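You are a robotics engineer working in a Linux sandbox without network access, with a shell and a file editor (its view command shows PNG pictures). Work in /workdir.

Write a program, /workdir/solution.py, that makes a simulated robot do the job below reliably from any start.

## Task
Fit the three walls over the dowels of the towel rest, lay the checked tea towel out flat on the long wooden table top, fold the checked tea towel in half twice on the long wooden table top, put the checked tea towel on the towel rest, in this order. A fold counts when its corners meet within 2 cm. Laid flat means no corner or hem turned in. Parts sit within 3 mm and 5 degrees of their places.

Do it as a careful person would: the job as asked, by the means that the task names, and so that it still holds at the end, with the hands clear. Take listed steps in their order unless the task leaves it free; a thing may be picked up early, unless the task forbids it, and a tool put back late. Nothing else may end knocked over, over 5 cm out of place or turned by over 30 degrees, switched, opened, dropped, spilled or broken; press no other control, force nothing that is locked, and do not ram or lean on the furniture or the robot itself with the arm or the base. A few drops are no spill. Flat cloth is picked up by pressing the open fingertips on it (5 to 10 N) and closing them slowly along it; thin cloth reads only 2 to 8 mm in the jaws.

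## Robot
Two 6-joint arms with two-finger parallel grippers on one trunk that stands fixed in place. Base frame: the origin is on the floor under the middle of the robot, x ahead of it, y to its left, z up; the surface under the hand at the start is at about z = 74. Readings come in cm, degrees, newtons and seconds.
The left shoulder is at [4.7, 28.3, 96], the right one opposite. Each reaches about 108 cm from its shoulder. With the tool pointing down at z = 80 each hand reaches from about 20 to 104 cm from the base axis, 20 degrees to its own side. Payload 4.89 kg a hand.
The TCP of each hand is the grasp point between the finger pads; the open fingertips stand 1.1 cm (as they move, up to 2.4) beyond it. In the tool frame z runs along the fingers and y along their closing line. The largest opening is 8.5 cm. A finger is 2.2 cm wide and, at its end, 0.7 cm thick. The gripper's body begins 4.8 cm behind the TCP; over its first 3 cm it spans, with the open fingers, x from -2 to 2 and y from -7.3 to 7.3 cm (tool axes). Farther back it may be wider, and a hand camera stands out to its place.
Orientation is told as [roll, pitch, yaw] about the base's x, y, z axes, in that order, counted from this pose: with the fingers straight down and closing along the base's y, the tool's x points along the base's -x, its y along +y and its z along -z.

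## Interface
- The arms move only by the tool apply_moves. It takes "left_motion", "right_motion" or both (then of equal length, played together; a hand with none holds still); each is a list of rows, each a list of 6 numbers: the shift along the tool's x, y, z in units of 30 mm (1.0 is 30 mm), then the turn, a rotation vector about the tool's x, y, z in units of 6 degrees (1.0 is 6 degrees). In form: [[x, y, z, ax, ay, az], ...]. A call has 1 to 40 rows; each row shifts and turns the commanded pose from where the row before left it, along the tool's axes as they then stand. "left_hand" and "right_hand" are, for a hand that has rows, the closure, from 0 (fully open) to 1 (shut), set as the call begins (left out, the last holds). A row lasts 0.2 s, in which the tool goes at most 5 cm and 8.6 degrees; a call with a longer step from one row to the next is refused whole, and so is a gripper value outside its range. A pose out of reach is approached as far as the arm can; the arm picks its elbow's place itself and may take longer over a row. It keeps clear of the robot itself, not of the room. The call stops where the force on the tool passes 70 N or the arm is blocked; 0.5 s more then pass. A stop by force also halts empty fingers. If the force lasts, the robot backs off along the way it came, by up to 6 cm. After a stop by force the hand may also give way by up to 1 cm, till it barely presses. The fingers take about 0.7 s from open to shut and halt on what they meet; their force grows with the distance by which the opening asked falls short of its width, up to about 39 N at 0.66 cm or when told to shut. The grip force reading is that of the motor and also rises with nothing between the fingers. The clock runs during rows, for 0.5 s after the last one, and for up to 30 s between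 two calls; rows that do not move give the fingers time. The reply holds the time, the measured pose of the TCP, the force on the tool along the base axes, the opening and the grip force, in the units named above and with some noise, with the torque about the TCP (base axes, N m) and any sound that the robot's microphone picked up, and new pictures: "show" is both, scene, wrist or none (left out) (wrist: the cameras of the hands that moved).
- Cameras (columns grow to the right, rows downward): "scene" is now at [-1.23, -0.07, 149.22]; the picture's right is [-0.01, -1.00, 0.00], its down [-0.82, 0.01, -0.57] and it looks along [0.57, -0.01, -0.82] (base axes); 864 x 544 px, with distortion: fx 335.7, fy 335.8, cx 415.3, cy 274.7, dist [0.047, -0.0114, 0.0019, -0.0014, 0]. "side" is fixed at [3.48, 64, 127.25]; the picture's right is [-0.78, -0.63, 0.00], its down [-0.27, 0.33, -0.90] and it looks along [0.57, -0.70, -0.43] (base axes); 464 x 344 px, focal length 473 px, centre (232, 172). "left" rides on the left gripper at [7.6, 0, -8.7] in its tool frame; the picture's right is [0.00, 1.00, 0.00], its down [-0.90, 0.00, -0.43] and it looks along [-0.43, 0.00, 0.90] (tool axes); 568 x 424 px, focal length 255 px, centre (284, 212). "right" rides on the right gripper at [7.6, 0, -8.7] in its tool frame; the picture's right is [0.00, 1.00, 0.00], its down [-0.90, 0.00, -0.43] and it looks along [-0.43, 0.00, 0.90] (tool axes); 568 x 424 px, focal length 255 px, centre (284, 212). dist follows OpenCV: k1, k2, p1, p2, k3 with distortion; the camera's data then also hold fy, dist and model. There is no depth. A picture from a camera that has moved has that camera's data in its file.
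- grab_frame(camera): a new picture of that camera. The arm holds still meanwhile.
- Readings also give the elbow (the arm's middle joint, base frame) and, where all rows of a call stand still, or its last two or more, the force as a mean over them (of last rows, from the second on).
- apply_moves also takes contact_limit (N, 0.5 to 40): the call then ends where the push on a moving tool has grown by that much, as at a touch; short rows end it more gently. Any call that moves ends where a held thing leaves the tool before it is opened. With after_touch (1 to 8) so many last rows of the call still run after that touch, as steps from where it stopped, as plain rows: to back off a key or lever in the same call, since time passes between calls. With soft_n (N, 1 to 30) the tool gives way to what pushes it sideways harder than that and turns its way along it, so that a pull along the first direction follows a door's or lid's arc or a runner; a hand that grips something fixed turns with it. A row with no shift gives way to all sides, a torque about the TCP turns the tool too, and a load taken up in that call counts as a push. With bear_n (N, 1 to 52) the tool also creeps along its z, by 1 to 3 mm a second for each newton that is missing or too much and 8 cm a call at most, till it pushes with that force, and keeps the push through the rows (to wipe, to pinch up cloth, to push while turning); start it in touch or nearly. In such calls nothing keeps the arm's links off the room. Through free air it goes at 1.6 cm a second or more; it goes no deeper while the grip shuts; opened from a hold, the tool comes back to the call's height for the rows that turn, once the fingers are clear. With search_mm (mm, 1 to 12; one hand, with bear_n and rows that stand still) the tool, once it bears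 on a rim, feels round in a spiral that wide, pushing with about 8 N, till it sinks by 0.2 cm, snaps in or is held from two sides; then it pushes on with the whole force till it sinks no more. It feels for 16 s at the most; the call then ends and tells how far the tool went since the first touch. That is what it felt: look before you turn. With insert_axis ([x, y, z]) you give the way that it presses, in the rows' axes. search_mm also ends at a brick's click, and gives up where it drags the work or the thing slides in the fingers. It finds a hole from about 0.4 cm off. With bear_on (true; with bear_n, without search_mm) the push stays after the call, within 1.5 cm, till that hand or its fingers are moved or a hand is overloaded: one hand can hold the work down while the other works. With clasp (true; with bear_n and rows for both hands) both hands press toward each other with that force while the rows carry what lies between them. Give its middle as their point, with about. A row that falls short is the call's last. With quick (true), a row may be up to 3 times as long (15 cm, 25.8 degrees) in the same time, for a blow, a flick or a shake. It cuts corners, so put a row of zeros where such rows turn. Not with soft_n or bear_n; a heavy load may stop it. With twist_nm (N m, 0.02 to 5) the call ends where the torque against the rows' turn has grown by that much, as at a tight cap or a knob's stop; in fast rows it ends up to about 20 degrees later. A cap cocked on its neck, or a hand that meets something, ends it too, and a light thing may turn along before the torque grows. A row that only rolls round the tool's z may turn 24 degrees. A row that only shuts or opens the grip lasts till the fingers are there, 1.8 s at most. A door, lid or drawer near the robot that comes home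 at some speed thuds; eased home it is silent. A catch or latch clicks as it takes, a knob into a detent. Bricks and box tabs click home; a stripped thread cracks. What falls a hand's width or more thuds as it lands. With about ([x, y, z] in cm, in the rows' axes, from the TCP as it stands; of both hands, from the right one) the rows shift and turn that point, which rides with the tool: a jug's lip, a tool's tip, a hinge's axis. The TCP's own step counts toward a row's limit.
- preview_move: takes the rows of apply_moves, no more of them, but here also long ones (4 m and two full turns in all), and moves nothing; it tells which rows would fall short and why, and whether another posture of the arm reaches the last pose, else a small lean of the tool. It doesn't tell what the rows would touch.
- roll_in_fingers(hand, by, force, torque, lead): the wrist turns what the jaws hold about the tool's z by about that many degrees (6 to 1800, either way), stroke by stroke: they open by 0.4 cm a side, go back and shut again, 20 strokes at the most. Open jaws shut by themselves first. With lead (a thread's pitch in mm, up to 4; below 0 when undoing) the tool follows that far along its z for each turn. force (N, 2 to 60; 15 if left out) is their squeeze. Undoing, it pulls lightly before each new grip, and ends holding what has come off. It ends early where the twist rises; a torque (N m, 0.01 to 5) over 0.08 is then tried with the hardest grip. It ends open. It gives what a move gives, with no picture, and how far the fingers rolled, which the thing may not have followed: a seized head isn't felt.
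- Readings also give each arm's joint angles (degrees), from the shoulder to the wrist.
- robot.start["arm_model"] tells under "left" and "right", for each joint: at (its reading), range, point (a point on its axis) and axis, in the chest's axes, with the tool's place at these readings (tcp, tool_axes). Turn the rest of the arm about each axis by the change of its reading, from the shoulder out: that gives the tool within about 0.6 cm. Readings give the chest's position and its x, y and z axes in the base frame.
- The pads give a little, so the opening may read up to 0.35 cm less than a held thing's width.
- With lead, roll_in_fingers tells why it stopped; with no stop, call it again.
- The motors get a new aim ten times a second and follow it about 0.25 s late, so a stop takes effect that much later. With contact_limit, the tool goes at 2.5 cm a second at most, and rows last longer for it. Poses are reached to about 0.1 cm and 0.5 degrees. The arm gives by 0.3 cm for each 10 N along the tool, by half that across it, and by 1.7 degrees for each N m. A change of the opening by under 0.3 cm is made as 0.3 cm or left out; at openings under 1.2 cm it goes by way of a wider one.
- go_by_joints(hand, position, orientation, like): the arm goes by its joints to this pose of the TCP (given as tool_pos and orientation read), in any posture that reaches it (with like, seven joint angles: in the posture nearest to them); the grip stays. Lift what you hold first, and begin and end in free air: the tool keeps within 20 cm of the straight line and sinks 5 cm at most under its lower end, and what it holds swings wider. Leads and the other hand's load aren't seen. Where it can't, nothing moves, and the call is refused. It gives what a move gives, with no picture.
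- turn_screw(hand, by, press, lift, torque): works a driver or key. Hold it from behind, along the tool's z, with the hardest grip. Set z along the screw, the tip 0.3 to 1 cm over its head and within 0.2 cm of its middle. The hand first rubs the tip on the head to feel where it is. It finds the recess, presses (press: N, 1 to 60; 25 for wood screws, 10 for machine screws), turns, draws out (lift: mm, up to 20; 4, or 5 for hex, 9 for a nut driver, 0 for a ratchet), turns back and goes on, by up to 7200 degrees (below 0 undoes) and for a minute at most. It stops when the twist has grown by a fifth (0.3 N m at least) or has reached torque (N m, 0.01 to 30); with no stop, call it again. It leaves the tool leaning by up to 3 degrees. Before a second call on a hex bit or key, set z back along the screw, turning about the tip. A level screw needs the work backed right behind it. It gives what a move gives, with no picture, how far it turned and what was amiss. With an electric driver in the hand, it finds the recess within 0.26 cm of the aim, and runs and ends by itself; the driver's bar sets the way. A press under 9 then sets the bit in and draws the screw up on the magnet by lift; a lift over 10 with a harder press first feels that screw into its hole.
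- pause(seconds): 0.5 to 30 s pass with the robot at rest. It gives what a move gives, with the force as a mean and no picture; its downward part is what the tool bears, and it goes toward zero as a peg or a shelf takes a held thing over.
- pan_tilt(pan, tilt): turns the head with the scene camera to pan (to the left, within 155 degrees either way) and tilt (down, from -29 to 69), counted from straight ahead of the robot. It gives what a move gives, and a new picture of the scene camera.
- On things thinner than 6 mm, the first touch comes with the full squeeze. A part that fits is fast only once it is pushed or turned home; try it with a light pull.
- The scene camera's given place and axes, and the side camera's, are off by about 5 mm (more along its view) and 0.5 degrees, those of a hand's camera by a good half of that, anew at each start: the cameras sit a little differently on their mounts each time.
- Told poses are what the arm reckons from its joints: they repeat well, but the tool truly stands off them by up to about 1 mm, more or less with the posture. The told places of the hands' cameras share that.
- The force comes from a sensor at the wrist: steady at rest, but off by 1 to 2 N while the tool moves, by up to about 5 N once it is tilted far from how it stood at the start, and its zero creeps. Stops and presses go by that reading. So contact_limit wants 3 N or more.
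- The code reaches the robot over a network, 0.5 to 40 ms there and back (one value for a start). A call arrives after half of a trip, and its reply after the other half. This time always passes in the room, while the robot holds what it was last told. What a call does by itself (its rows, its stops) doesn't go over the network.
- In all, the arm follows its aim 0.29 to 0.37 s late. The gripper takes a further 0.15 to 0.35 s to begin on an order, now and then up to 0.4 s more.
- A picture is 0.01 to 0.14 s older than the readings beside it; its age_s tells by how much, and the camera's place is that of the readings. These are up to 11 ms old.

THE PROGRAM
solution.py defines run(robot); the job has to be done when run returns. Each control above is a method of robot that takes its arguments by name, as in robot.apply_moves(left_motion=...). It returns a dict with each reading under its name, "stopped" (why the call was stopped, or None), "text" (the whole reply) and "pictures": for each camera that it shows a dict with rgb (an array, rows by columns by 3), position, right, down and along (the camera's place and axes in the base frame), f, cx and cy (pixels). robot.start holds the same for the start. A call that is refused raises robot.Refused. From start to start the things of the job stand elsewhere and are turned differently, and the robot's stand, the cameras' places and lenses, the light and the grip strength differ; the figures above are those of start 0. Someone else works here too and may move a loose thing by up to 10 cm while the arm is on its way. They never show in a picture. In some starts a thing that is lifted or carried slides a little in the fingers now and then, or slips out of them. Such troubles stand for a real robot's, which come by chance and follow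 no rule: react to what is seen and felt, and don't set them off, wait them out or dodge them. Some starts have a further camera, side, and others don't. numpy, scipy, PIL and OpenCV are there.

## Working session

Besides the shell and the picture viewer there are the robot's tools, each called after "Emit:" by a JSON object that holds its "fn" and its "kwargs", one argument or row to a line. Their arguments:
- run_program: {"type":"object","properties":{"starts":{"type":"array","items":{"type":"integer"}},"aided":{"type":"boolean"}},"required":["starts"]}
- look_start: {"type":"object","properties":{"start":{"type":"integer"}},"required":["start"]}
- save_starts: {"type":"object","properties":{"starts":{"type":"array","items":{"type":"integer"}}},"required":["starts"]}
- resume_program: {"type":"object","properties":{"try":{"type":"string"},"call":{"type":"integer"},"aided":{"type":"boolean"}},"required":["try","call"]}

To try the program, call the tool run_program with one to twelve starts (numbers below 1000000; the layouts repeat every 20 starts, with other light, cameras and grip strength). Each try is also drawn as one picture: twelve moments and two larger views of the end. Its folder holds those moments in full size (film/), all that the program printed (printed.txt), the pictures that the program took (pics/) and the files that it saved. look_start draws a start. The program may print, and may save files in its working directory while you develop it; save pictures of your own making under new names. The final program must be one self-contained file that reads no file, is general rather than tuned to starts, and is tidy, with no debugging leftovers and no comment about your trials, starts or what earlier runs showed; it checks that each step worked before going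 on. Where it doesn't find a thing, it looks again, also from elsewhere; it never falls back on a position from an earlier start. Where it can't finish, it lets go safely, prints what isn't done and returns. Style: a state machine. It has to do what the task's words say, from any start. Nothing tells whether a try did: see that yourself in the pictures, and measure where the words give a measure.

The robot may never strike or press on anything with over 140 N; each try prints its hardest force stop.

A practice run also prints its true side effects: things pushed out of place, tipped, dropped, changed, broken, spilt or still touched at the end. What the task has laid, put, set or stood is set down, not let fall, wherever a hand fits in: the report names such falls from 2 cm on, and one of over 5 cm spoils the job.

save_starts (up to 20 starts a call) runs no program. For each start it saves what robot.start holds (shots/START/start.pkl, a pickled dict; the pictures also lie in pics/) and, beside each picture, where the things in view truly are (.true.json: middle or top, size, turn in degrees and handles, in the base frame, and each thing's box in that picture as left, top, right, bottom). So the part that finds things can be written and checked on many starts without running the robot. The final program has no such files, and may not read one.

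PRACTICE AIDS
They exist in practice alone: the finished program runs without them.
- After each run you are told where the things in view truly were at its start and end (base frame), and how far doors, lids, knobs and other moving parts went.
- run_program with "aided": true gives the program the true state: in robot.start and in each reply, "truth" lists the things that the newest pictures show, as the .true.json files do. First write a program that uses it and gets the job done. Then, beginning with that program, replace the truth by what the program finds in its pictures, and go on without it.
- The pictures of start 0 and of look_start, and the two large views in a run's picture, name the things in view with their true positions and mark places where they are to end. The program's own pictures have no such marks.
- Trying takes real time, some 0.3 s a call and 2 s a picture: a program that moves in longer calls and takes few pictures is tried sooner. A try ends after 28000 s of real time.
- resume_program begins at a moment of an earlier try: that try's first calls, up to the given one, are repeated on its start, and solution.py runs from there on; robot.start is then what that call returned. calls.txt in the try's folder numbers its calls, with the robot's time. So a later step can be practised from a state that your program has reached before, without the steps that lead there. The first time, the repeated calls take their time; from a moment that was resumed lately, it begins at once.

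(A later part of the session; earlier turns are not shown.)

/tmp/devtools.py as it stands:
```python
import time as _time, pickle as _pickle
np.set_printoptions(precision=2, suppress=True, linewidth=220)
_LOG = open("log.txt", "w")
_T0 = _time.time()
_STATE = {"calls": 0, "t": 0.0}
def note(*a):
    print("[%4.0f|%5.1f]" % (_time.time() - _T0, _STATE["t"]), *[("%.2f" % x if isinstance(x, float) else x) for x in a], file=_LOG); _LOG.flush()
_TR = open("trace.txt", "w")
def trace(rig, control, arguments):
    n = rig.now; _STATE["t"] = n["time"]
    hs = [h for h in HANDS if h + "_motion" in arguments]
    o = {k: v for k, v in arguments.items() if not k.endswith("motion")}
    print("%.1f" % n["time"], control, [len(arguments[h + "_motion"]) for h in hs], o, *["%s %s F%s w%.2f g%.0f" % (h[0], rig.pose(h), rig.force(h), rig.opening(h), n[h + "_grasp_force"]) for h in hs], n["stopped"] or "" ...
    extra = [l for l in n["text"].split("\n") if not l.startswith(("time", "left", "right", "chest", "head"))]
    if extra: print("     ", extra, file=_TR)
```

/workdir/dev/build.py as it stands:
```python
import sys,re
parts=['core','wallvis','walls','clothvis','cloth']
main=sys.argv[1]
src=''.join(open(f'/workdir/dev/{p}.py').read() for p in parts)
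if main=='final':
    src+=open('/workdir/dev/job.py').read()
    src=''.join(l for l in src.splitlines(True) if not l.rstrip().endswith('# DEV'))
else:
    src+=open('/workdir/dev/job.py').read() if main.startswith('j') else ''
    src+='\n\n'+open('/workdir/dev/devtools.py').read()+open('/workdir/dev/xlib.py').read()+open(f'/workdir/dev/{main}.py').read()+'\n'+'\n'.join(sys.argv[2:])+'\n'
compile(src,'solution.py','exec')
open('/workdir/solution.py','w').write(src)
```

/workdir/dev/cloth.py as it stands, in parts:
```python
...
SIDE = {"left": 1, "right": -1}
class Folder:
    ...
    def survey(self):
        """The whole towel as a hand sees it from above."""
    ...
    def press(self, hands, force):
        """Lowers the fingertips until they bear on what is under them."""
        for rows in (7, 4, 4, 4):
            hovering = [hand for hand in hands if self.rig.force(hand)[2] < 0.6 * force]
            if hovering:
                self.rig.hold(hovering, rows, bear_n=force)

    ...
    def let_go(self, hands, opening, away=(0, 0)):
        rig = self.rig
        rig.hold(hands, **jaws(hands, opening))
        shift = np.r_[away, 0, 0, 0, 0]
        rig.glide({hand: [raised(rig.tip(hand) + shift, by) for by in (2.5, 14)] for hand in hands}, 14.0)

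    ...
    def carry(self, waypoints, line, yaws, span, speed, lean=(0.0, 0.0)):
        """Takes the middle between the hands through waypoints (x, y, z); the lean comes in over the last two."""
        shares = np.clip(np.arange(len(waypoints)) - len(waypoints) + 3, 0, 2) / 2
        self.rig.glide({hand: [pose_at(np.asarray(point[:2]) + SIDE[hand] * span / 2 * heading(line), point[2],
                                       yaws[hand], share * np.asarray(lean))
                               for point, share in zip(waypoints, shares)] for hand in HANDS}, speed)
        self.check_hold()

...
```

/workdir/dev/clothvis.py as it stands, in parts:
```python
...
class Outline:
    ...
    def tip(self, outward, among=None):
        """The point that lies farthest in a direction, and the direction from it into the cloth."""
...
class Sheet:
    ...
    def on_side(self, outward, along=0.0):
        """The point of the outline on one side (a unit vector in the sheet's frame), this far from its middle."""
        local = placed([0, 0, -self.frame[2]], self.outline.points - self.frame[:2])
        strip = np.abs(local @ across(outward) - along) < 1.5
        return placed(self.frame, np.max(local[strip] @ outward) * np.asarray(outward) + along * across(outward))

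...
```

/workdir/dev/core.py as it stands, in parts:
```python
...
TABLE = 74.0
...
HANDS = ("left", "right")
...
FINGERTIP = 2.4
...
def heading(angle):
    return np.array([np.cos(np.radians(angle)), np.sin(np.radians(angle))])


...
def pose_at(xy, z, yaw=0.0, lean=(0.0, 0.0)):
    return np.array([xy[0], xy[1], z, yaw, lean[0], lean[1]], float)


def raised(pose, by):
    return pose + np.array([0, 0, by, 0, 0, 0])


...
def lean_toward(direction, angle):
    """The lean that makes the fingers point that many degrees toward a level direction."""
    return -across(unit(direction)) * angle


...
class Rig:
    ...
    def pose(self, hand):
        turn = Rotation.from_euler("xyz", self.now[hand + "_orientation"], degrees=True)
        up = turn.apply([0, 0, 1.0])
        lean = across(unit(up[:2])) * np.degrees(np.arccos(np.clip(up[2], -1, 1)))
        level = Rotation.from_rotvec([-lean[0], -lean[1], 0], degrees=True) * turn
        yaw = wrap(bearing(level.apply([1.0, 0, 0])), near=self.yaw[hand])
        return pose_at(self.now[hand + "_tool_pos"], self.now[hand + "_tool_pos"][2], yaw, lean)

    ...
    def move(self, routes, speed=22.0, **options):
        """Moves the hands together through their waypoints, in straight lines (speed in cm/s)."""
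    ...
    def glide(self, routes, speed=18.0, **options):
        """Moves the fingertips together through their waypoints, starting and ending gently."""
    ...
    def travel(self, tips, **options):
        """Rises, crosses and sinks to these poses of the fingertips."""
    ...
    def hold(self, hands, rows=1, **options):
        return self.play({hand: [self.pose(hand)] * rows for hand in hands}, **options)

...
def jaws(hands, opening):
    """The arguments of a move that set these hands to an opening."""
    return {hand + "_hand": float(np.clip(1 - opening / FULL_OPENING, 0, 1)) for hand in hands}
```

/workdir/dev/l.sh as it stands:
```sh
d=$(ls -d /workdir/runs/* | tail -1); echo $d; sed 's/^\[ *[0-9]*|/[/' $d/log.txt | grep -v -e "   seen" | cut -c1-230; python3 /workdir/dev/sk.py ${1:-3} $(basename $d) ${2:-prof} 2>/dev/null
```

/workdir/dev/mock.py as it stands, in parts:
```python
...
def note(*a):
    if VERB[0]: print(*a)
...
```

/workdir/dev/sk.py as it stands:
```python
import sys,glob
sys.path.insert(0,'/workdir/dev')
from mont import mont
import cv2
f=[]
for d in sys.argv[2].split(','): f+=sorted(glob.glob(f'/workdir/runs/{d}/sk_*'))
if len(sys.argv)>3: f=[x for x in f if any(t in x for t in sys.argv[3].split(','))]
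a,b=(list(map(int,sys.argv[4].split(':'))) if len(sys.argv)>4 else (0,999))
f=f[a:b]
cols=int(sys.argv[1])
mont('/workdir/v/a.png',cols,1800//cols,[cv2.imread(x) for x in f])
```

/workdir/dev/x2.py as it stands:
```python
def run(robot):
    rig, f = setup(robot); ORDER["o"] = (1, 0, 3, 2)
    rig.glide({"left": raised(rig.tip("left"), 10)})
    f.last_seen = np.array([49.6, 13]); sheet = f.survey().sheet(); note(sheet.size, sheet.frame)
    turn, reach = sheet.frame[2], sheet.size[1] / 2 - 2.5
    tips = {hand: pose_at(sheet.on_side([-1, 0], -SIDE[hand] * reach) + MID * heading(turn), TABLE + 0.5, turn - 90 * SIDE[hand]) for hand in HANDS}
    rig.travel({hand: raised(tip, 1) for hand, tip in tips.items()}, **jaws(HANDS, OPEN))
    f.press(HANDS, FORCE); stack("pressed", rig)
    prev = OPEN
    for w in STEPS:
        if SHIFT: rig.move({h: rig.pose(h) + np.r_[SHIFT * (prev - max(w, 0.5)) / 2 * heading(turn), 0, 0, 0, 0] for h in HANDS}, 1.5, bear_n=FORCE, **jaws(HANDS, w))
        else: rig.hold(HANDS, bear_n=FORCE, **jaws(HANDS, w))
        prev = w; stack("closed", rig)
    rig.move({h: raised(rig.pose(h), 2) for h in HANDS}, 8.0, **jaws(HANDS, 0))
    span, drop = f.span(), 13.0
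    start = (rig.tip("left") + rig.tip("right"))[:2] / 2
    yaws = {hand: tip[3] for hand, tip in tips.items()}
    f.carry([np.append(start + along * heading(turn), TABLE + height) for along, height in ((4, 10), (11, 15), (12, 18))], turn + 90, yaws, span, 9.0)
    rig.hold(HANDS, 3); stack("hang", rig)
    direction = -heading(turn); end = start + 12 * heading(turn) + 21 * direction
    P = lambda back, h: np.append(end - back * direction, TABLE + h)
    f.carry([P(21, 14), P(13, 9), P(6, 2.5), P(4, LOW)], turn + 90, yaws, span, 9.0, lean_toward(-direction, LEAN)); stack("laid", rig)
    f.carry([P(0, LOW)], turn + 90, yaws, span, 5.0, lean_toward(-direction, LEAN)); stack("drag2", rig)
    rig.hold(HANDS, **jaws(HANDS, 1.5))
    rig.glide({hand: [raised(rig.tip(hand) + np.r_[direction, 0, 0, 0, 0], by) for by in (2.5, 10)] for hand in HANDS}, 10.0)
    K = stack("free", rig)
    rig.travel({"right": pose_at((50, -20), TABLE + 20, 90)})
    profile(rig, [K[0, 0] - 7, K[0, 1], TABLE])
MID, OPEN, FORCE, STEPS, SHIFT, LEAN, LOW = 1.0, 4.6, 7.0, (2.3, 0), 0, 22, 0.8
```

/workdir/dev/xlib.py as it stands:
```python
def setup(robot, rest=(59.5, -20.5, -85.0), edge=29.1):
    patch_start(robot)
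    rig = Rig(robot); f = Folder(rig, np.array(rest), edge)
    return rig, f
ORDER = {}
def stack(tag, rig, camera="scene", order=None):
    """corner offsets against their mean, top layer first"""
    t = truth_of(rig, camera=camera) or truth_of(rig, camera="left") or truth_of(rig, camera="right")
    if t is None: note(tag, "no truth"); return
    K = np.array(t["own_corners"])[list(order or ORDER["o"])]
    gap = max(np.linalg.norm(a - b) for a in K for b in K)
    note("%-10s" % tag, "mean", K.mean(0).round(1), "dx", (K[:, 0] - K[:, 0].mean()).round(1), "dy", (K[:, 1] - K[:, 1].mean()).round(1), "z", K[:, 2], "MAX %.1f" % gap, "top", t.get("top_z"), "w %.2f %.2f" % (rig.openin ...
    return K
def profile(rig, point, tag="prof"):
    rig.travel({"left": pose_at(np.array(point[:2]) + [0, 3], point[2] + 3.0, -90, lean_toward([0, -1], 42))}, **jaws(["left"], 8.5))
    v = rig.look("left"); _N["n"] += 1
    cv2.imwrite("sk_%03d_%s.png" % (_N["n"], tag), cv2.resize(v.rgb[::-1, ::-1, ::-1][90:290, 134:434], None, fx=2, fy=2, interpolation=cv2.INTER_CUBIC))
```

```bash
cd /workdir; cat dev/wallvis.py dev/walls.py dev/w1.py
```

```text
# ---------------------------------------------------------------- finding the rest and its walls

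PLATE_SIZE = np.array([31.4, 24.0])
PLATE_TOP = TABLE + 1.2
DOWEL_TOP = TABLE + 3.0
WALL_HEIGHT = 3.6
WALL_THICKNESS = 1.6
HOLE_RADIUS = 0.45
DOWEL_RADIUS = 0.38
HOLE_SPAN = {"long": 23.0, "short": 14.0}
WALL_OVERHANG = 4.0
# Each wall's dowels in the rest's frame, whose y points from the open side to the long wall.
SEATS = (("long", np.array([[-11.5, 11.1], [11.5, 11.1]])),
         ("short", np.array([[-14.8, -7.9], [-14.8, 6.1]])),
         ("short", np.array([[14.8, -7.9], [14.8, 6.1]])))
DOWELS = np.vstack([dowels for _, dowels in SEATS])


def dark_wood(plan, table):
    red, yellow, bright = tints(plan.rgb)
    red, yellow = red - table[0], yellow - table[1]
    return (plan.seen & (red > 0.04) & (red < 0.5) & (red - 0.4 * yellow > 0.075) & (yellow > -0.2)
            & (bright > 3.0))


def ring_response(plan, radius):
    """At each cell, how steadily the picture darkens outward across a circle of that radius (-1 to 1)."""
    bright = tints(plan.rgb, 0.04 / plan.step)[2]
    slopes = [cv2.Sobel(bright, cv2.CV_32F, 1 - i, i, scale=0.125 / plan.step) for i in range(2)]
    size = np.hypot(*slopes) + 0.6
    reach = int((radius + 0.2) / plan.step) + 1
    offsets = np.meshgrid(*[np.arange(-reach, reach + 1) * plan.step] * 2)
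    distance = np.hypot(*offsets) + 1e-6
    ring = np.exp(-0.5 * ((distance - radius) / max(0.05, 0.6 * plan.step)) ** 2)
    return -sum(cv2.filter2D(slope / size, -1, (ring / ring.sum() * offset / distance).astype(np.float32))
                for slope, offset in zip(slopes, offsets)) * plan.seen


def find_disc(view, near, z, radius, sign, within):
    """The middle of a pale (sign 1) or dark (sign -1) disc on the level z near a place, or None."""
    plan = Plan(view, near, 2 * (within + radius + 0.3), 0.025, z)
    response = sign * ring_response(plan, radius)
    rows, columns = np.indices(response.shape)
    response[np.linalg.norm(plan.place(np.dstack([columns, rows])) - near, axis=-1) > within] = -1
    row, column = np.unravel_index(response.argmax(), response.shape)
    place = plan.place([column, row])
    if response[row, column] < 0.42 or plan.sample(ndimage.minimum_filter(plan.seen, 41), [place])[0] < 1:
        return None
    peak = np.maximum(response - 0.9 * response[row, column], 0) * (np.hypot(rows - row, columns - column) < 8)
    return plan.place(ndimage.center_of_mass(peak)[::-1])


def fit_frame(local, found):
    """The frame (x, y, turn) that best carries local points onto found ones, and each point's miss."""
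    a, b = local - local.mean(0), found - found.mean(0)
    turn = bearing([np.sum(a * b), np.sum(a[:, 0] * b[:, 1] - a[:, 1] * b[:, 0])])
    frame = np.append(found.mean(0) - placed([0, 0, turn], local.mean(0)), turn)
    return frame, np.linalg.norm(placed(frame, local) - found, axis=1)


def find_pegs(view, frame, fitted, within):
    """Where a view shows the six dowels, or the holes over them where a wall is fitted: index -> point."""
    found = {}
    for index, near in enumerate(placed(frame, DOWELS)):
        z, radius, sign = ((PLATE_TOP + WALL_HEIGHT, HOLE_RADIUS, -1) if index // 2 in fitted
                           else (DOWEL_TOP, DOWEL_RADIUS, 1))
        place = find_disc(view, near, z, radius, sign, within)
        if place is not None:
            found[index] = np.append(place, z)
    return found


def frame_from_pegs(found, tolerance):
    """The rest's frame from the most pegs that agree on it (three at least), and those pegs."""
    for count in range(len(found), 2, -1):
        for chosen in itertools.combinations(found, count):
            frame, misses = fit_frame(DOWELS[list(chosen)], np.array([found[i][:2] for i in chosen]))
            if misses.max() < tolerance:
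                return frame, {i: found[i] for i in chosen}
    return None, {}


def find_plate(view):
    """The rough frame of the rest's plate, which may be half a turn out, or None."""
    plan = Plan(view, (65, -10), (110, 150), 0.3, PLATE_TOP)
    wood = dark_wood(plan, table_tints(plan)).astype(np.float32)
    signed = np.where(plan.seen, 2 * wood - 1, 0).astype(np.float32)
    best = (0.0, None)
    for turn in range(0, 180, 3):
        kernel = np.zeros((161, 161), np.float32)
        for margin, weight in ((2.0, -1.0), (0.0, 1.0)):
            outline = placed([0, 0, turn], (PLATE_SIZE / 2 + margin) * [[1, 1], [-1, 1], [-1, -1], [1, -1]])
            cv2.fillConvexPoly(kernel, np.round(outline / plan.step + 80).astype(np.int32), weight)
        _, score, _, cell = cv2.minMaxLoc(cv2.filter2D(signed, -1, kernel / np.abs(kernel).sum(),
                                                       borderType=cv2.BORDER_CONSTANT))
        if score > best[0]:
            best = (score, np.append(plan.place(cell), turn))
    return best[1] if best[0] > 0.55 else None


def find_holes(view, z):
    """The holes that a view shows in dark wood on the level z, and that wood."""
    plan = Plan(view, view.on_level([view.middle], z)[0], 100, 0.1, z)
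    wood = dark_wood(plan, table_tints(plan))
    response = -ring_response(plan, HOLE_RADIUS)
    peaks = (response == ndimage.maximum_filter(response, 11)) & (response > 0.45)
    holes = plan.place(np.argwhere(peaks)[:, ::-1])
    rims = holes[:, None] + 0.65 * heading(np.arange(0, 360, 30)).T
    bright = tints(plan.rgb)[2]
    dark = plan.sample(bright, rims).min(1) > plan.sample(bright, holes) + 0.25
    return holes[dark & (plan.sample(wood, rims).mean(1) > 0.7)], plan, wood


def find_walls(view):
    """The walls that stand on the table in a view, as (kind, its two holes)."""
    holes, plan, wood = find_holes(view, TABLE + WALL_HEIGHT)
    red, _, bright = tints(plan.rgb)
    matches = []
    for pair in itertools.combinations(range(len(holes)), 2):
        first, second = holes[list(pair)]
        span = np.linalg.norm(second - first)
        kind = min(HOLE_SPAN, key=lambda name: abs(HOLE_SPAN[name] - span))
        if abs(span / HOLE_SPAN[kind] - 1) > 0.035:
            continue
        axis = unit(second - first)
        along = np.arange(-WALL_OVERHANG + 1, span + WALL_OVERHANG - 1, 0.2)
        top = first + along[(np.abs(along) > 0.9) & (np.abs(along - span) > 0.9), None] * axis
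        top = top[plan.sample(plan.seen, top) > 0.99]
        strips = {side: top + side * across(axis) for side in (-1.15, -0.4, 0, 0.4, 1.15)}

        def contrast(a, b):
            return sum(weight * np.abs(plan.sample(tint, strips[a]) - plan.sample(tint, strips[b]))
                       for tint, weight in ((bright, 1), (red, 2)))

        unevenness = np.percentile(contrast(-0.4, 0.4), 85)
        edges = min(np.median(contrast(-1.15, -0.4)), np.median(contrast(1.15, 0.4)))
        if plan.sample(wood, top).mean() > 0.85 and unevenness < 0.25 and edges > 0.07:
            matches.append((unevenness, pair, kind))
    walls, used = [], set()
    for _, pair, kind in sorted(matches):
        if used.isdisjoint(pair):
            used.update(pair)
            walls.append((kind, holes[list(pair)]))
    return walls


def find_held_wall(view, pose, hole_x, top):
    """The held wall's hole under the camera and the wall's direction, or None.

    hole_x is how far from the grip the hole is expected, top the level of the wall's top face.
    """
    axis = tool_axes(pose)[:2, 0]
    found = [find_disc(view, pose[:2] + (hole_x + shift) * axis, top, HOLE_RADIUS, -1, 0.8) for shift in (0, -1.3, 1.3)]
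    hole = next((place for place in found if place is not None), None)
    if hole is None:
        return None
    plan = Plan(view, pose[:2] + 5 * axis, 12, 0.02, top)
    along = np.arange(2.0, 9.0, 0.1)
    sideways = np.arange(-1.2, 1.201, 0.02)
    grid = pose[:2] + along[:, None, None] * axis + sideways[:, None] * across(axis)
    red, _, bright = tints(plan.rgb, 1.5)
    steps = sum(weight * np.abs(np.gradient(plan.sample(tint, grid), axis=1)) for tint, weight in ((bright, 1), (red, 2)))
    best = (0.0, 0.0)
    for turn in np.arange(-1.5, 1.501, 0.03):
        middle = (hole - pose[:2]) @ across(axis) + (along - (hole - pose[:2]) @ axis) * np.radians(turn)
        score = sum(ndimage.map_coordinates(steps, [np.arange(len(along)), (middle + edge + 1.2) / 0.02], order=1).mean()
                    for edge in np.r_[-0.82:-0.77:0.02, 0.78:0.83:0.02])
        best = max(best, (score, turn))
    return hole, bearing(axis) + best[1]


def calibrate(sightings, frame):
    """The camera's correction and the rest's frame that explain sightings (view, pegs), and what is left."""
    def misses(unknowns):
        fix, pegs = unknowns[:6], placed(unknowns[6:], DOWELS)
        off = [View(view.picture, fix).on_level([view.project(point)], point[2])[0] - pegs[index]
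               for view, found in sightings for index, point in found.items()]
        return np.r_[np.ravel(off) / 0.04, fix / 0.6]

    solved = least_squares(misses, np.r_[np.zeros(6), frame], loss="soft_l1", x_scale=0.3)
    return solved.x[:6], solved.x[6:], 0.04 * float(np.percentile(np.abs(solved.fun[:-6]), 85))


# ---------------------------------------------------------------- fitting the walls

GRIP_LEVEL = TABLE + 3.9
CARRY_LEVEL = TABLE + 10.5



class Joiner:
    """Finds the towel rest and fits its walls with the right hand."""

    hand = "right"

    def __init__(self, rig):
        self.rig = rig
        self.frame = None
        self.fitted = set()

    def look_from(self, eye, z, yaw, **options):
        """A picture with the hand's camera over the place eye."""
        pose = pose_at(np.asarray(eye) + CAMERA_IN_TOOL[0] * heading(yaw), z, yaw)
        while self.rig.slack(self.hand, pose) < 0 and np.linalg.norm(pose[:2] - [40, -25]) > 5:
            pose[:2] += unit([40, -25] - pose[:2])
        self.travel(pose, **options)
        return self.rig.look(self.hand)

    def travel(self, pose, **options):
        """Rises, crosses and sinks to a pose."""
        here = self.rig.pose(self.hand)
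        level = max(here[2], pose[2])
        route = [raised(here, level - here[2]), raised(pose, level - pose[2]), pose]
        self.rig.go({self.hand: route}, **options)

    def lookouts(self):
        """Pictures from one place after another, to search in."""
        for x, y, yaw in ((38, -24, 0), (55, -24, 0), (22, -24, 0), (45, -5, 0), (45, -42, 0), (55, -45, 90)):
            yield self.look_from((x, y), TABLE + 42, yaw, **jaws([self.hand], FULL_OPENING))

    def read_pegs(self, view, frames, within=1.2, tolerance=0.35):
        """The frame, of those offered, under which a view shows most pegs, made exact; and these pegs."""
        readings = [frame_from_pegs(find_pegs(view, frame, self.fitted, within), tolerance) for frame in frames]
        return max(readings, key=lambda reading: len(reading[1]))

    def find_rest(self):
        """Finds the plate and which way round it lies."""
        for view in itertools.chain([self.rig.look("scene")], self.lookouts()):
            rough = find_plate(view)
            if rough is None:
                continue
            for back, z in ((14, 26), (8, 33)):
                view = self.look_from(rough[:2] - [back, 0], TABLE + z, 0)
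                closer = find_plate(view)
                rough = rough if closer is None else closer
                frame, pegs = self.read_pegs(view, [rough, rough + [0, 0, 180]])
                if len(pegs) >= 5:
                    self.frame = frame
                    return
        raise Setback("the towel rest was not found")

    def calibrate_camera(self):
        """Learns how the hand's camera really sits from the pegs, seen from several sides."""
        sightings = []
        for back, z, yaw in ((12, 36, 0), (12, 17, 0), (12, 20, 90), (12, 32, 90), (12, 30, -90), (12, 19, -90)):
            view = self.look_from(self.frame[:2] - back * heading(yaw) - [3 * abs(yaw) / 90, 0], TABLE + z, yaw)
            sightings.append((view, self.read_pegs(view, [self.frame])[1]))
        if sum(len(pegs) >= 3 for _, pegs in sightings) < 5:
            raise Setback("the dowels were not seen from all sides")
        fix, frame, left_over = calibrate(sightings, self.frame)
        note("calibrated", fix, frame, left_over, [len(p) for _, p in sightings])  # DEV
        if left_over > 0.15:
            raise Setback("the towel rest did not keep its place while it was measured")
        self.rig.fix[self.hand], self.frame = fix, frame

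    def inspect(self):
        """Looks down on the rest, and learns where it lies and which walls sit on it."""
        for back, z in ((11, 24), (6, 30), (15, 30)):
            view = self.look_from(self.frame[:2] - [back, 0], TABLE + z, 0, **jaws([self.hand], FULL_OPENING))
            holes = find_pegs(view, self.frame, range(3), 0.6)
            self.fitted = {seat for seat in range(3) if 2 * seat in holes and 2 * seat + 1 in holes}
            frame, pegs = self.read_pegs(view, [self.frame], tolerance=0.2)
            note("inspect", frame, list(pegs), self.fitted, [np.round(placed(frame, DOWELS[i]) - p[:2], 2) for i, p in pegs.items()])  # DEV
            if len(pegs) == 6:
                self.frame = frame
                return
        raise Setback("the towel rest is not as it was left")

    def loose(self, walls, kind):
        """Those walls of a kind that do not stand on the rest."""
        inside = lambda point: (np.abs(placed([0, 0, -self.frame[2]], point - self.frame[:2])) < PLATE_SIZE / 2).all()
        return [holes for name, holes in walls if name == kind and not inside(holes.mean(0))]

    def find_wall(self, kind):
        for view in itertools.chain((self.look_from(self.frame[:2] - [back, 0], TABLE + 30, 0) for back in (30,)),
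                                    self.lookouts()):
            walls = self.loose(find_walls(view), kind)
            if walls:
                return min(walls, key=lambda holes: np.linalg.norm(holes.mean(0) - self.frame[:2]))
        raise Setback(f"no loose {kind} wall was found")

    def grip_pose(self, holes, z, near_yaw):
        """Where the hand holds a wall so that its camera looks down into one hole."""
        yaw = wrap(bearing(holes[1] - holes[0]), 180, near_yaw)
        off_middle = max(np.linalg.norm(holes[1] - holes[0]) / 2 - 8.3, 0)
        return pose_at(holes.mean(0) - off_middle * heading(yaw), z, yaw)

    def pick_wall(self, kind):
        rig, hand = self.rig, self.hand
        holes = self.find_wall(kind)
        for _ in range(4):
            self.travel(self.grip_pose(holes, TABLE + 17, -80), **jaws([hand], FULL_OPENING))
            walls = self.loose(find_walls(rig.look(hand)), kind)
            if not walls:
                holes = self.find_wall(kind)
                continue
            aimed, holes = holes, min(walls, key=lambda wall: np.linalg.norm(wall.mean(0) - holes.mean(0)))
            if np.linalg.norm(holes.mean(0) - aimed.mean(0)) < 1.0:
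                break
        else:
            raise Setback(f"the {kind} wall could not be made out from close by")
        grip = self.grip_pose(holes, GRIP_LEVEL, -80)
        rig.go({hand: raised(grip, 3.5)}, **jaws([hand], 2.8))
        rig.settle(hand, raised(grip, 3.5))
        if rig.move({hand: grip}, contact_limit=8):
            raise Setback("the fingers met something beside the wall")
        rig.settle(hand, grip)
        rig.hold([hand], **jaws([hand], 0))
        self.top_over_grip = TABLE + WALL_HEIGHT - rig.pose(hand)[2]
        rig.go({hand: raised(grip, CARRY_LEVEL - GRIP_LEVEL)}, speed=12)
        self.check_grip()

    def check_grip(self):
        if not WALL_THICKNESS - 0.5 < self.rig.opening(self.hand) < WALL_THICKNESS + 0.3:
            raise Setback("the wall is not in the fingers")

    def aim_wall(self, seat):
        """Carries the held wall over the rest and returns the pose at which it is seated."""
        rig, hand = self.rig, self.hand
        kind, dowels = SEATS[seat]
        near_yaw = -80 if kind == "long" else 10
        grip = self.grip_pose(placed(self.frame, dowels), CARRY_LEVEL, near_yaw)
        inward = np.r_[unit(placed([0, 0, self.frame[2]], [0, -1] if kind == "long" else [-dowels[0, 0], 0])), 0, 0, 0, 0]
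        rig.go({hand: [grip + 9 * inward, raised(grip + 9 * inward, 9)]}, speed=15)
        self.check_grip()
        frame, pegs = self.read_pegs(rig.look(hand), [self.frame], within=0.6, tolerance=0.12)
        note("aim high", frame, list(pegs), self.frame)  # DEV
        if frame is None:
            raise Setback("the towel rest has moved")
        self.frame = frame
        grip = self.grip_pose(placed(frame, dowels), CARRY_LEVEL, near_yaw)
        rig.go({hand: grip + 3 * inward}, speed=15)
        view, pose = rig.look(hand), rig.pose(hand)
        near, far = sorted(placed(frame, dowels), key=lambda dowel: dowel @ heading(grip[3]))
        held = find_held_wall(view, pose, np.linalg.norm(near - grip[:2]), pose[2] + self.top_over_grip)
        dowel = find_disc(view, near, DOWEL_TOP, DOWEL_RADIUS, 1, 0.4)
        if held is None or dowel is None:
            raise Setback("the hole and its dowel were not both seen")
        hole, direction = held
        turn = wrap(bearing(near - far) - direction)
        note("aim low", "dowel off", dowel - near, "hole in tool", placed([0, 0, -pose[3]], hole - pose[:2]), "wall dir", wrap(direction - pose[3] - 180), "turn", turn)  # DEV
        return pose_at(dowel - placed([0, 0, turn], hole - pose[:2]), PLATE_TOP + WALL_HEIGHT - self.top_over_grip, pose[3] + turn)

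    def seat_wall(self, seated):
        rig, hand = self.rig, self.hand
        over = raised(seated, DOWEL_TOP - PLATE_TOP + 0.5)
        rig.go({hand: [raised(over, CARRY_LEVEL - over[2]), over]}, speed=10)
        rig.settle(hand, over)
        rig.move({hand: raised(seated, -0.3)}, speed=2.5, contact_limit=8)
        note("inserted", rig.pose(hand) - seated, rig.force(hand), rig.now[hand + "_moment"])  # DEV
        if rig.pose(hand)[2] > seated[2] + 1.2:
            rig.hold([hand], 2, bear_n=18, search_mm=3)
            note("searched", rig.pose(hand) - seated, rig.force(hand), rig.now["text"][-300:])  # DEV
        rig.hold([hand], 6, bear_n=20)
        note("pressed", rig.pose(hand) - seated, rig.force(hand), rig.now[hand + "_moment"])  # DEV
        if rig.pose(hand)[2] > seated[2] + 0.25:
            raise Setback("the wall did not go down over its dowels")
        rig.hold([hand], **jaws([hand], 3.0))
        rig.go({hand: raised(rig.pose(hand), 8)}, speed=12)

    def fit_wall(self, seat):
        self.pick_wall(SEATS[seat][0])
        self.seat_wall(self.aim_wall(seat))
def run(robot):
    rig = Rig(robot)
    rig.go({"left": pose_at((40, 45), 110), "right": pose_at((42, -55), 110)})
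    j = Joiner(rig)
    try:
        j.find_rest(); note("rest", j.frame)
        j.calibrate_camera()
        for seat in range(3):
            j.fit_wall(seat)
            j.inspect()
    except Setback as e:
        note("SETBACK", e); print(e)
```

Emit:
{"fn": "resume_program", "kwargs": {
  "try": "035_start20",
  "call": 210,
  "aided": true
}}

```text
start 20: the program ran to its end; ended at 514 s after 25 calls; force stops 0; side effects: none; picture: runs/036_start20/film.png
truly, at the start (base frame, cm): towel rest middle [59.5, -20.5, 75.5], turned -85.0 degrees; long wall middle [42.9, -20.7, 75.8], turned -92.0 degrees; short wall middle [38.6, -25.6, 75.8], turned -88.0 degrees; short wall middle [32.8, -13.7, 75.8], turned -99.0 degrees; checked tea towel middle [58.2, 27.0, 76.5], its own corners [[62.2, 36.5, 76.3], [50.5, 26.9, 75.8], [50.6, 21.5, 77.7], [67.2, 25.5, 74.1]], 21% lying open; long wooden table top top [64.0, 10.0, 74.0], turned 90.0 degrees; towel rest top [58.6, -20.6, 75.2], turned -85.0 degrees; descaler box middle [54.5, -48.0, 75.4], turned 0.0 degrees; glove box middle [41.0, -48.0, 75.3], turned 0.0 degrees; sponge box middle [64.0, -55.5, 75.8], turned -90.0 degrees; towel rest leaflet middle [86.9, -10.6, 87.3], turned -89.0 degrees; scourer box middle [51.5, -56.5, 75.9], turned 0.0 degrees; dish soap box middle [39.0, -56.5, 75.5], turned 0.0 degrees
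truly, at the end (base frame, cm): towel rest middle [59.5, -20.5, 75.5], turned -85.0 degrees; long wall middle [42.9, -20.7, 75.8], turned -92.0 degrees; short wall middle [38.6, -25.6, 75.8], turned -88.0 degrees; short wall middle [32.3, -13.7, 75.8], turned -95.0 degrees; checked tea towel middle [38.5, -3.5, 76.9], its own corners [[41.3, 4.3, 74.3], [39.1, 5.3, 74.5], [40.4, 4.6, 74.1], [41.0, 4.1, 74.1]], 14% lying open; long wooden table top top [64.0, 10.0, 74.0], turned 90.0 degrees; towel rest top [58.6, -20.6, 75.2], turned -85.0 degrees; descaler box middle [54.5, -48.0, 75.4], turned 0.0 degrees; glove box middle [41.0, -48.0, 75.3], turned 0.0 degrees; towel rest leaflet middle [86.9, -10.6, 87.3], turned -89.0 degrees; scourer box middle [51.5, -56.5, 75.9], turned 0.0 degrees; sponge box middle [64.0, -55.5, 75.8], turned -90.0 degrees; dish soap box middle [39.0, -56.5, 75.5], turned 0.0 degrees
```

```bash
cd /workdir; sh dev/l.sh
```

```text
/workdir/runs/036_start20
[476.6] [14.9  21.91] [49.55 12.79  3.4 ]
[483.5] pressed    mean [55.8 24.2 74.7] dx [-0.1  0.2  0.5 -0.5] dy [ 0.3 -0.  -0.4  0.2] z [75.  74.9 74.7 74.3] MAX 1.2 top 75.40 w 4.63 4.63
[485.1] closed     mean [55.  24.  74.8] dx [-0.3  0.3  0.4 -0.4] dy [ 0.3 -0.1 -0.5  0.2] z [75.1 74.9 74.8 74.3] MAX 1.2 top 76.30 w 2.23 2.11
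[490.8] closed     mean [54.9 23.9 74.8] dx [-1.3  0.6  0.8 -0. ] dy [ 0.5 -0.1 -0.6  0.1] z [75.2 75.  74.8 74.3] MAX 2.4 top 77.00 w 0.40 1.00
[496.8] hang       mean [55.3 23.9 79.1] dx [ 0.3  0.7  0.5 -1.4] dy [ 0.3  0.2 -0.5  0. ] z [81.4 78.5 78.3 78.2] MAX 3.6 top 94.20 w 0.40 0.40
[500.9] laid       mean [50.4 23.6 74.9] dx [-1.9  0.8  0.8  0.3] dy [ 0.1  0.  -0.3  0.1] z [74.9 75.2 74.9 74.4] MAX 2.7 top 77.40 w 0.43 0.40
[503.1] drag2      mean [46.4 23.4 74.9] dx [-1.9  0.7  0.8  0.3] dy [ 0.1  0.  -0.3  0.1] z [74.9 75.2 74.9 74.4] MAX 2.7 top 77.30 w 0.48 0.40
[507.6] free       mean [44.4 17.7 74.9] dx [-1.8  0.8  0.7  0.4] dy [ 0.5 -0.1 -0.4  0.1] z [75.  75.2 75.  74.4] MAX 2.7 top 86.10 w 1.51 1.48
```

View /workdir/runs/036_start20/film.png

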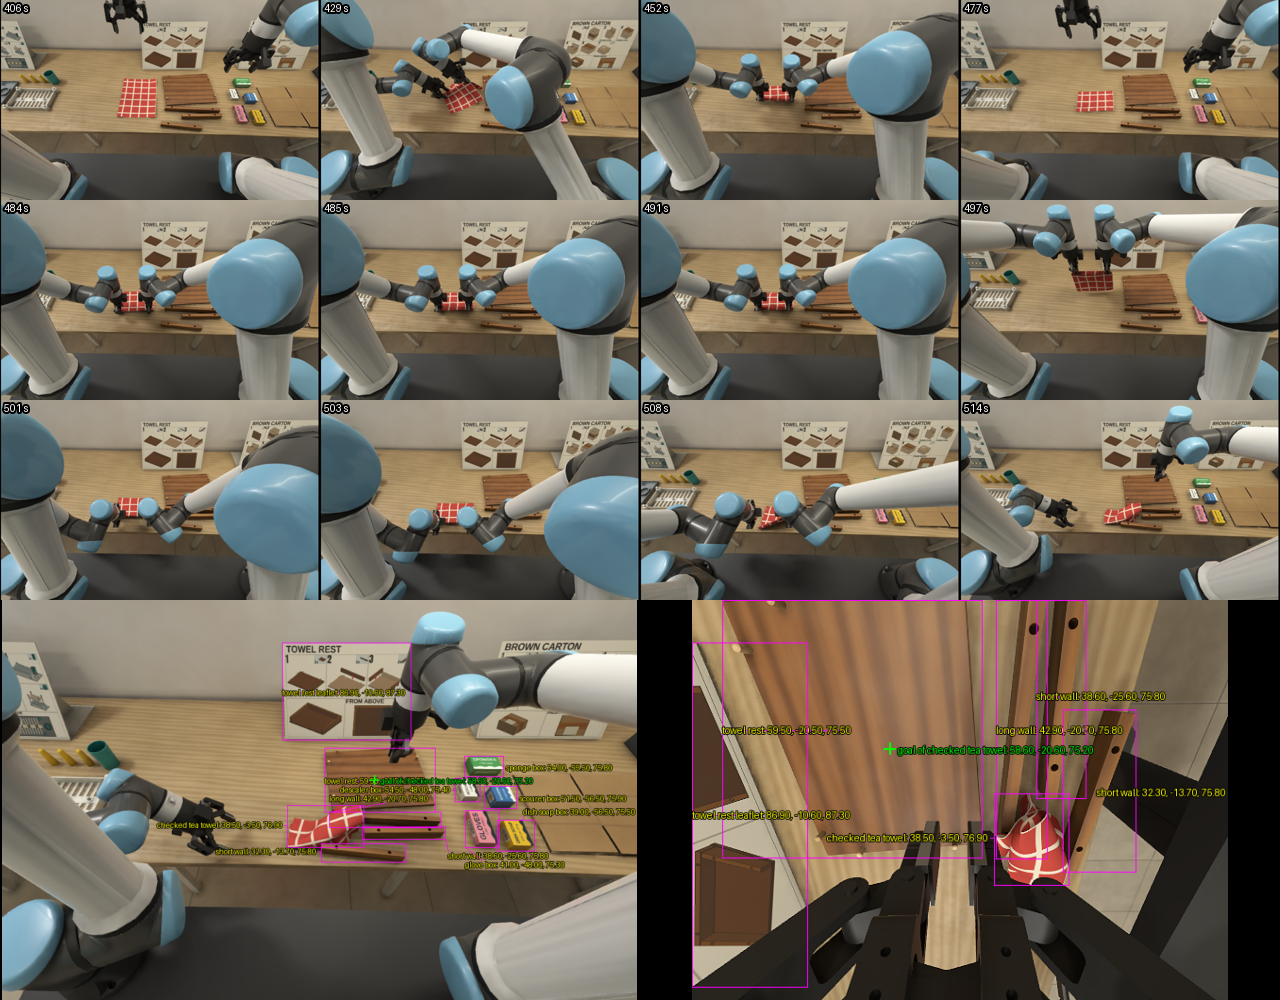

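```bash
cd /workdir; sed -i 's/rig.hold(HANDS, \*\*jaws(HANDS, 1.5))/rig.hold(HANDS, **jaws(HANDS, REL))/' dev/x2.py; echo "REL = 3.5" >> dev/x2.py; python3 dev/build.py x2 "SHIFT=1" "STEPS=(3.2,1.8,0)" "MID=0.3"; cat runs/036_start20/trace.txt | tail -25 | cut -c1-330
```

```text
470.3 apply_moves [5] {} l [ 48.52  29.11  88.81 -89.72 -41.9   -0.37] F[ 0.4 -1.5 -1.2] w8.52 g0  
472.2 apply_moves [3] {'right_hand': 0.0} r [ 41.97 -31.96 108.42  -0.    -0.2   -0.2 ] F[-0.7 -0.7  0.2] w8.52 g0  
476.6 apply_moves [18] {'left_hand': 0.0} l [ 49.72  12.99 117.45  -0.1    0.2    0.1 ] F[ 0.  -0.1 -0.9] w8.52 g0  
481.4 apply_moves [20, 20] {'left_hand': 0.45882352941176474, 'right_hand': 0.45882352941176474} l [ 42.63  20.8   77.87 -86.6   -0.21   0.09] F[-0.2 -0.3 -0.4] w4.60 g0 r [43.75  4.1  78.05 93.1   0.11 -0.09] F[-0.2 -0.3 -0.3] w4.63 g0  
483.5 apply_moves [7, 7] {'bear_n': 7.0} l [ 42.72  20.77  76.53 -86.5   -0.08  -0.41] F[0.2 0.3 7.1] w4.63 g1 r [43.79  4.14 76.44 93.1   0.12 -0.39] F[-1.1 -0.8  5.4] w4.63 g0  
485.1 apply_moves [1, 1] {'bear_n': 7.0, 'left_hand': 0.7294117647058824, 'right_hand': 0.7294117647058824} l [ 42.73  20.74  76.82 -86.5    0.11  -0.09] F[ 0.  -0.2  8.3] w2.23 g4 r [43.94  4.1  76.69 93.    0.43 -0.58] F[ 1.9 -0.9  8.6] w2.11 g2  
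490.8 apply_moves [1, 1] {'bear_n': 7.0, 'left_hand': 1.0, 'right_hand': 1.0} l [ 42.76  20.7   77.29 -86.6   -0.29  -0.12] F[ 2.  -2.1  6.6] w0.40 g10 r [43.78  4.13 76.76 93.1   0.6  -0.07] F[-2.6  0.9  6.3] w1.00 g38  
492.0 apply_moves [2, 2] {'left_hand': 1.0, 'right_hand': 1.0} l [ 42.66  20.74  78.95 -86.5   -0.32   0.28] F[-0.2 -2.  -0.4] w0.40 g9 r [43.77  4.12 78.43 93.2   0.5   0.03] F[-0.7  1.  -0.7] w0.40 g15  
495.5 apply_moves [14, 14] {} l [ 54.66  21.37  94.43 -86.5    0.09   0.11] F[ 0.1 -1.1 -1. ] w0.40 g9 r [55.62  4.86 94.36 93.2  -0.11  0.09] F[-0.8  0.5 -0.3] w0.40 g14  
496.8 apply_moves [3, 3] {} l [ 54.67  21.37  94.43 -86.5    0.09   0.11] F[ 0.4 -0.9 -0.8] w0.40 g9 r [55.61  4.87 94.35 93.2  -0.11  0.09] F[-0.7  0.5 -0.2] w0.40 g14  
500.9 apply_moves [17, 17] {} l [ 36.86  20.45  77.17 -87.06   0.96 -22.68] F[ 0.6 -2.4  5.8] w0.43 g10 r [ 37.88   3.72  77.07  93.6    1.41 -22.36] F[-0.6  3.  -0.1] w0.40 g14  
503.1 apply_moves [7, 7] {} l [ 32.82  20.14  77.12 -86.26   1.76 -22.23] F[ 1.3 -0.2  8.2] w0.48 g12 r [ 33.77   3.53  76.97  93.68   1.   -21.88] F[-0.3  1.8 -0.2] w0.40 g14  
505.3 apply_moves [1, 1] {'left_hand': 0.8235294117647058, 'right_hand': 0.8235294117647058} l [ 32.77  20.12  77.19 -86.24   1.69 -22.64] F[-0.6  0.3  1.3] w1.51 g0 r [ 33.76   3.53  76.97  93.68   0.99 -21.78] F[-0.4  0.9 -0.2] w1.48 g0  
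507.6 apply_moves [8, 8] {} l [ 32.02  20.13  86.84 -86.24   1.63 -21.64] F[-0.6  0.5  0.8] w1.51 g0 r [ 32.78   3.43  87.03  93.78   1.03 -21.78] F[-0.4  0.7 -1.1] w1.48 g0  
510.6 apply_moves [11] {} r [ 49.84 -20.15  96.31  89.7    0.1   -0.1 ] F[-0.9 -0.3 -0.1] w1.48 g0  
513.5 apply_moves [11] {'left_hand': 0.0} l [ 35.56  22.75  78.84 -90.14 -41.8    0.18] F[ 0.3 -1.5 -0.9] w8.52 g0  
```

Emit:
{"fn": "resume_program", "kwargs": {
  "try": "035_start20",
  "call": 210,
  "aided": true
}}

```text
start 20: the program ran to its end; ended at 512 s after 27 calls; force stops 0; side effects: none; picture: runs/037_start20/film.png
truly, at the start (base frame, cm): towel rest middle [59.5, -20.5, 75.5], turned -85.0 degrees; long wall middle [42.9, -20.7, 75.8], turned -92.0 degrees; short wall middle [38.6, -25.6, 75.8], turned -88.0 degrees; short wall middle [32.8, -13.7, 75.8], turned -99.0 degrees; checked tea towel middle [58.2, 27.0, 76.5], its own corners [[62.2, 36.5, 76.3], [50.5, 26.9, 75.8], [50.6, 21.5, 77.7], [67.2, 25.5, 74.1]], 21% lying open; long wooden table top top [64.0, 10.0, 74.0], turned 90.0 degrees; towel rest top [58.6, -20.6, 75.2], turned -85.0 degrees; descaler box middle [54.5, -48.0, 75.4], turned 0.0 degrees; glove box middle [41.0, -48.0, 75.3], turned 0.0 degrees; sponge box middle [64.0, -55.5, 75.8], turned -90.0 degrees; towel rest leaflet middle [86.9, -10.6, 87.3], turned -89.0 degrees; scourer box middle [51.5, -56.5, 75.9], turned 0.0 degrees; dish soap box middle [39.0, -56.5, 75.5], turned 0.0 degrees
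truly, at the end (base frame, cm): towel rest middle [59.5, -20.5, 75.5], turned -85.0 degrees; long wall middle [42.9, -20.7, 75.8], turned -92.0 degrees; short wall middle [38.6, -25.6, 75.8], turned -88.0 degrees; short wall middle [32.3, -13.7, 75.8], turned -95.0 degrees; checked tea towel middle [41.3, 13.2, 74.4], its own corners [[48.4, 23.9, 75.0], [45.6, 24.9, 74.8], [47.4, 23.9, 74.2], [48.3, 23.7, 74.7]], 26% lying open; long wooden table top top [64.0, 10.0, 74.0], turned 90.0 degrees; towel rest top [58.6, -20.6, 75.2], turned -85.0 degrees; descaler box middle [54.5, -48.0, 75.4], turned 0.0 degrees; glove box middle [41.0, -48.0, 75.3], turned 0.0 degrees; towel rest leaflet middle [86.9, -10.6, 87.3], turned -89.0 degrees; scourer box middle [51.5, -56.5, 75.9], turned 0.0 degrees; sponge box middle [64.0, -55.5, 75.8], turned -90.0 degrees; dish soap box middle [39.0, -56.5, 75.5], turned 0.0 degrees
```

```bash
cd /workdir; sh dev/l.sh
```

```text
/workdir/runs/037_start20
[476.5] [14.91 21.92] [49.56 12.77  3.18]
[483.4] pressed    mean [55.8 24.2 74.7] dx [-0.1  0.2  0.5 -0.5] dy [ 0.4 -0.1 -0.4  0.1] z [75.  74.9 74.7 74.3] MAX 1.2 top 75.80 w 4.63 4.63
[484.8] closed     mean [55.4 24.2 74.7] dx [-0.1  0.3  0.4 -0.5] dy [ 0.3 -0.1 -0.5  0.2] z [75.  74.9 74.7 74.3] MAX 1.2 top 75.80 w 3.24 3.19
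[486.8] closed     mean [55.5 24.  74.7] dx [-0.2  0.3  0.4 -0.5] dy [ 0.3 -0.1 -0.5  0.1] z [74.9 74.8 74.7 74.3] MAX 1.2 top 76.10 w 1.88 1.60
[488.8] closed     mean [55.9 24.  74.9] dx [-1.4  0.6  0.8 -0.1] dy [ 0.6 -0.2 -0.6  0.1] z [75.3 75.  74.8 74.3] MAX 2.5 top 76.20 w 0.40 0.40
[494.8] hang       mean [56.6 24.4 79.2] dx [ 0.7  0.3  0.1 -1.2] dy [ 0.8 -0.1 -0.4 -0.2] z [81.  78.5 78.5 78.6] MAX 3.2 top 93.60 w 0.40 0.36
[499.0] laid       mean [51.3 24.3 74.7] dx [-2.   1.   0.9  0. ] dy [ 0.8 -0.2 -0.4 -0.2] z [74.8 75.  74.7 74.2] MAX 3.2 top 76.40 w 0.36 0.36
[501.1] drag2      mean [47.4 24.2 74.7] dx [-2.   0.9  0.9  0. ] dy [ 0.7 -0.2 -0.4 -0.2] z [74.9 75.  74.8 74.2] MAX 3.1 top 76.20 w 0.36 0.36
[505.9] free       mean [47.4 24.1 74.7] dx [-1.8  1.   0.9 -0. ] dy [ 0.8 -0.2 -0.4 -0.2] z [74.8 75.  74.7 74.2] MAX 3.0 top 76.00 w 3.55 3.55
```

```bash
cd /workdir
cat > dev/x3.py <<'E'
def trial(rig, f, MID, OPEN, FORCE, STEPS, UP, LEAN, LOW):
    note("---", MID, OPEN, FORCE, STEPS, UP, LEAN, LOW)
    sheet = f.survey().sheet(); note(sheet.size, sheet.frame)
    turn, reach = sheet.frame[2], sheet.size[1] / 2 - 2.5
    tips = {hand: pose_at(sheet.on_side([-1, 0], -SIDE[hand] * reach) + MID * heading(turn), TABLE + 0.5, turn - 90 * SIDE[hand]) for hand in HANDS}
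    rig.travel({hand: raised(tip, 1) for hand, tip in tips.items()}, **jaws(HANDS, OPEN))
    f.press(HANDS, FORCE); stack("pressed", rig)
    for w in STEPS:
        rig.hold(HANDS, bear_n=FORCE, **jaws(HANDS, w)); stack("closed", rig)
    rig.move({h: pose_at(rig.pose(h), TABLE + FINGERTIP + UP, rig.pose(h)[3]) for h in HANDS}, 3.0); stack("up", rig)
    rig.hold(HANDS, **jaws(HANDS, 0)); stack("shut", rig)
    rig.move({h: raised(rig.pose(h), 2) for h in HANDS}, 8.0, **jaws(HANDS, 0))
    span, drop = f.span(), 13.0
    start = (rig.tip("left") + rig.tip("right"))[:2] / 2
    yaws = {hand: tip[3] for hand, tip in tips.items()}
    f.carry([np.append(start + along * heading(turn), TABLE + height) for along, height in ((4, 10), (11, 15), (20, 17))], turn + 90, yaws, span, 9.0)
    direction = -heading(turn); end = start
    P = lambda back, h: np.append(end - back * direction, TABLE + h)
    f.carry([P(20, 14), P(13, 9), P(6, 2.5), P(4, LOW)], turn + 90, yaws, span, 9.0, lean_toward(-direction, LEAN))
    f.carry([P(0, LOW)], turn + 90, yaws, span, 5.0, lean_toward(-direction, LEAN)); stack("drag2", rig)
    rig.hold(HANDS, **jaws(HANDS, 3.5))
    rig.glide({hand: [raised(rig.tip(hand) + np.r_[direction, 0, 0, 0, 0], by) for by in (2.5, 10)] for hand in HANDS}, 10.0)
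    K = stack("free", rig)
    f.last_seen = start + [7, 0]
def run(robot):
    rig, f = setup(robot); ORDER["o"] = (1, 0, 3, 2)
    rig.glide({"left": raised(rig.tip("left"), 10)})
    f.last_seen = np.array([49.6, 13])
    for v in VARIANTS:
        try: trial(rig, f, *v)
        except Setback as e:
            note("SETBACK", e); f.let_go(HANDS, 5.0); f.last_seen = None
E
python3 dev/build.py x3 "VARIANTS=[(1.0,4.6,7.0,(2.3,),1.0,22,1.0),(1.6,5.4,5.0,(3.6,2.3),0.9,22,1.0)]"
```

```text
(no output)
```

Emit:
{"fn": "resume_program", "kwargs": {
  "try": "035_start20",
  "call": 210,
  "aided": true
}}

```text
start 20: the program ran to its end; ended at 546 s after 44 calls; force stops 0; side effects: none; picture: runs/038_start20/film.png
truly, at the start (base frame, cm): towel rest middle [59.5, -20.5, 75.5], turned -85.0 degrees; long wall middle [42.9, -20.7, 75.8], turned -92.0 degrees; short wall middle [38.6, -25.6, 75.8], turned -88.0 degrees; short wall middle [32.8, -13.7, 75.8], turned -99.0 degrees; checked tea towel middle [58.2, 27.0, 76.5], its own corners [[62.2, 36.5, 76.3], [50.5, 26.9, 75.8], [50.6, 21.5, 77.7], [67.2, 25.5, 74.1]], 21% lying open; long wooden table top top [64.0, 10.0, 74.0], turned 90.0 degrees; towel rest top [58.6, -20.6, 75.2], turned -85.0 degrees; descaler box middle [54.5, -48.0, 75.4], turned 0.0 degrees; glove box middle [41.0, -48.0, 75.3], turned 0.0 degrees; sponge box middle [64.0, -55.5, 75.8], turned -90.0 degrees; towel rest leaflet middle [86.9, -10.6, 87.3], turned -89.0 degrees; scourer box middle [51.5, -56.5, 75.9], turned 0.0 degrees; dish soap box middle [39.0, -56.5, 75.5], turned 0.0 degrees
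truly, at the end (base frame, cm): towel rest middle [59.5, -20.5, 75.5], turned -85.0 degrees; long wall middle [42.9, -20.7, 75.8], turned -92.0 degrees; short wall middle [38.6, -25.6, 75.8], turned -88.0 degrees; short wall middle [32.3, -13.7, 75.8], turned -95.0 degrees; checked tea towel middle [50.6, 10.6, 75.1], its own corners [[61.8, 12.5, 74.9], [50.7, 24.4, 74.1], [55.8, 21.0, 75.5], [59.2, 18.6, 74.8]], 29% lying open; long wooden table top top [64.0, 10.0, 74.0], turned 90.0 degrees; towel rest top [58.6, -20.6, 75.2], turned -85.0 degrees
```

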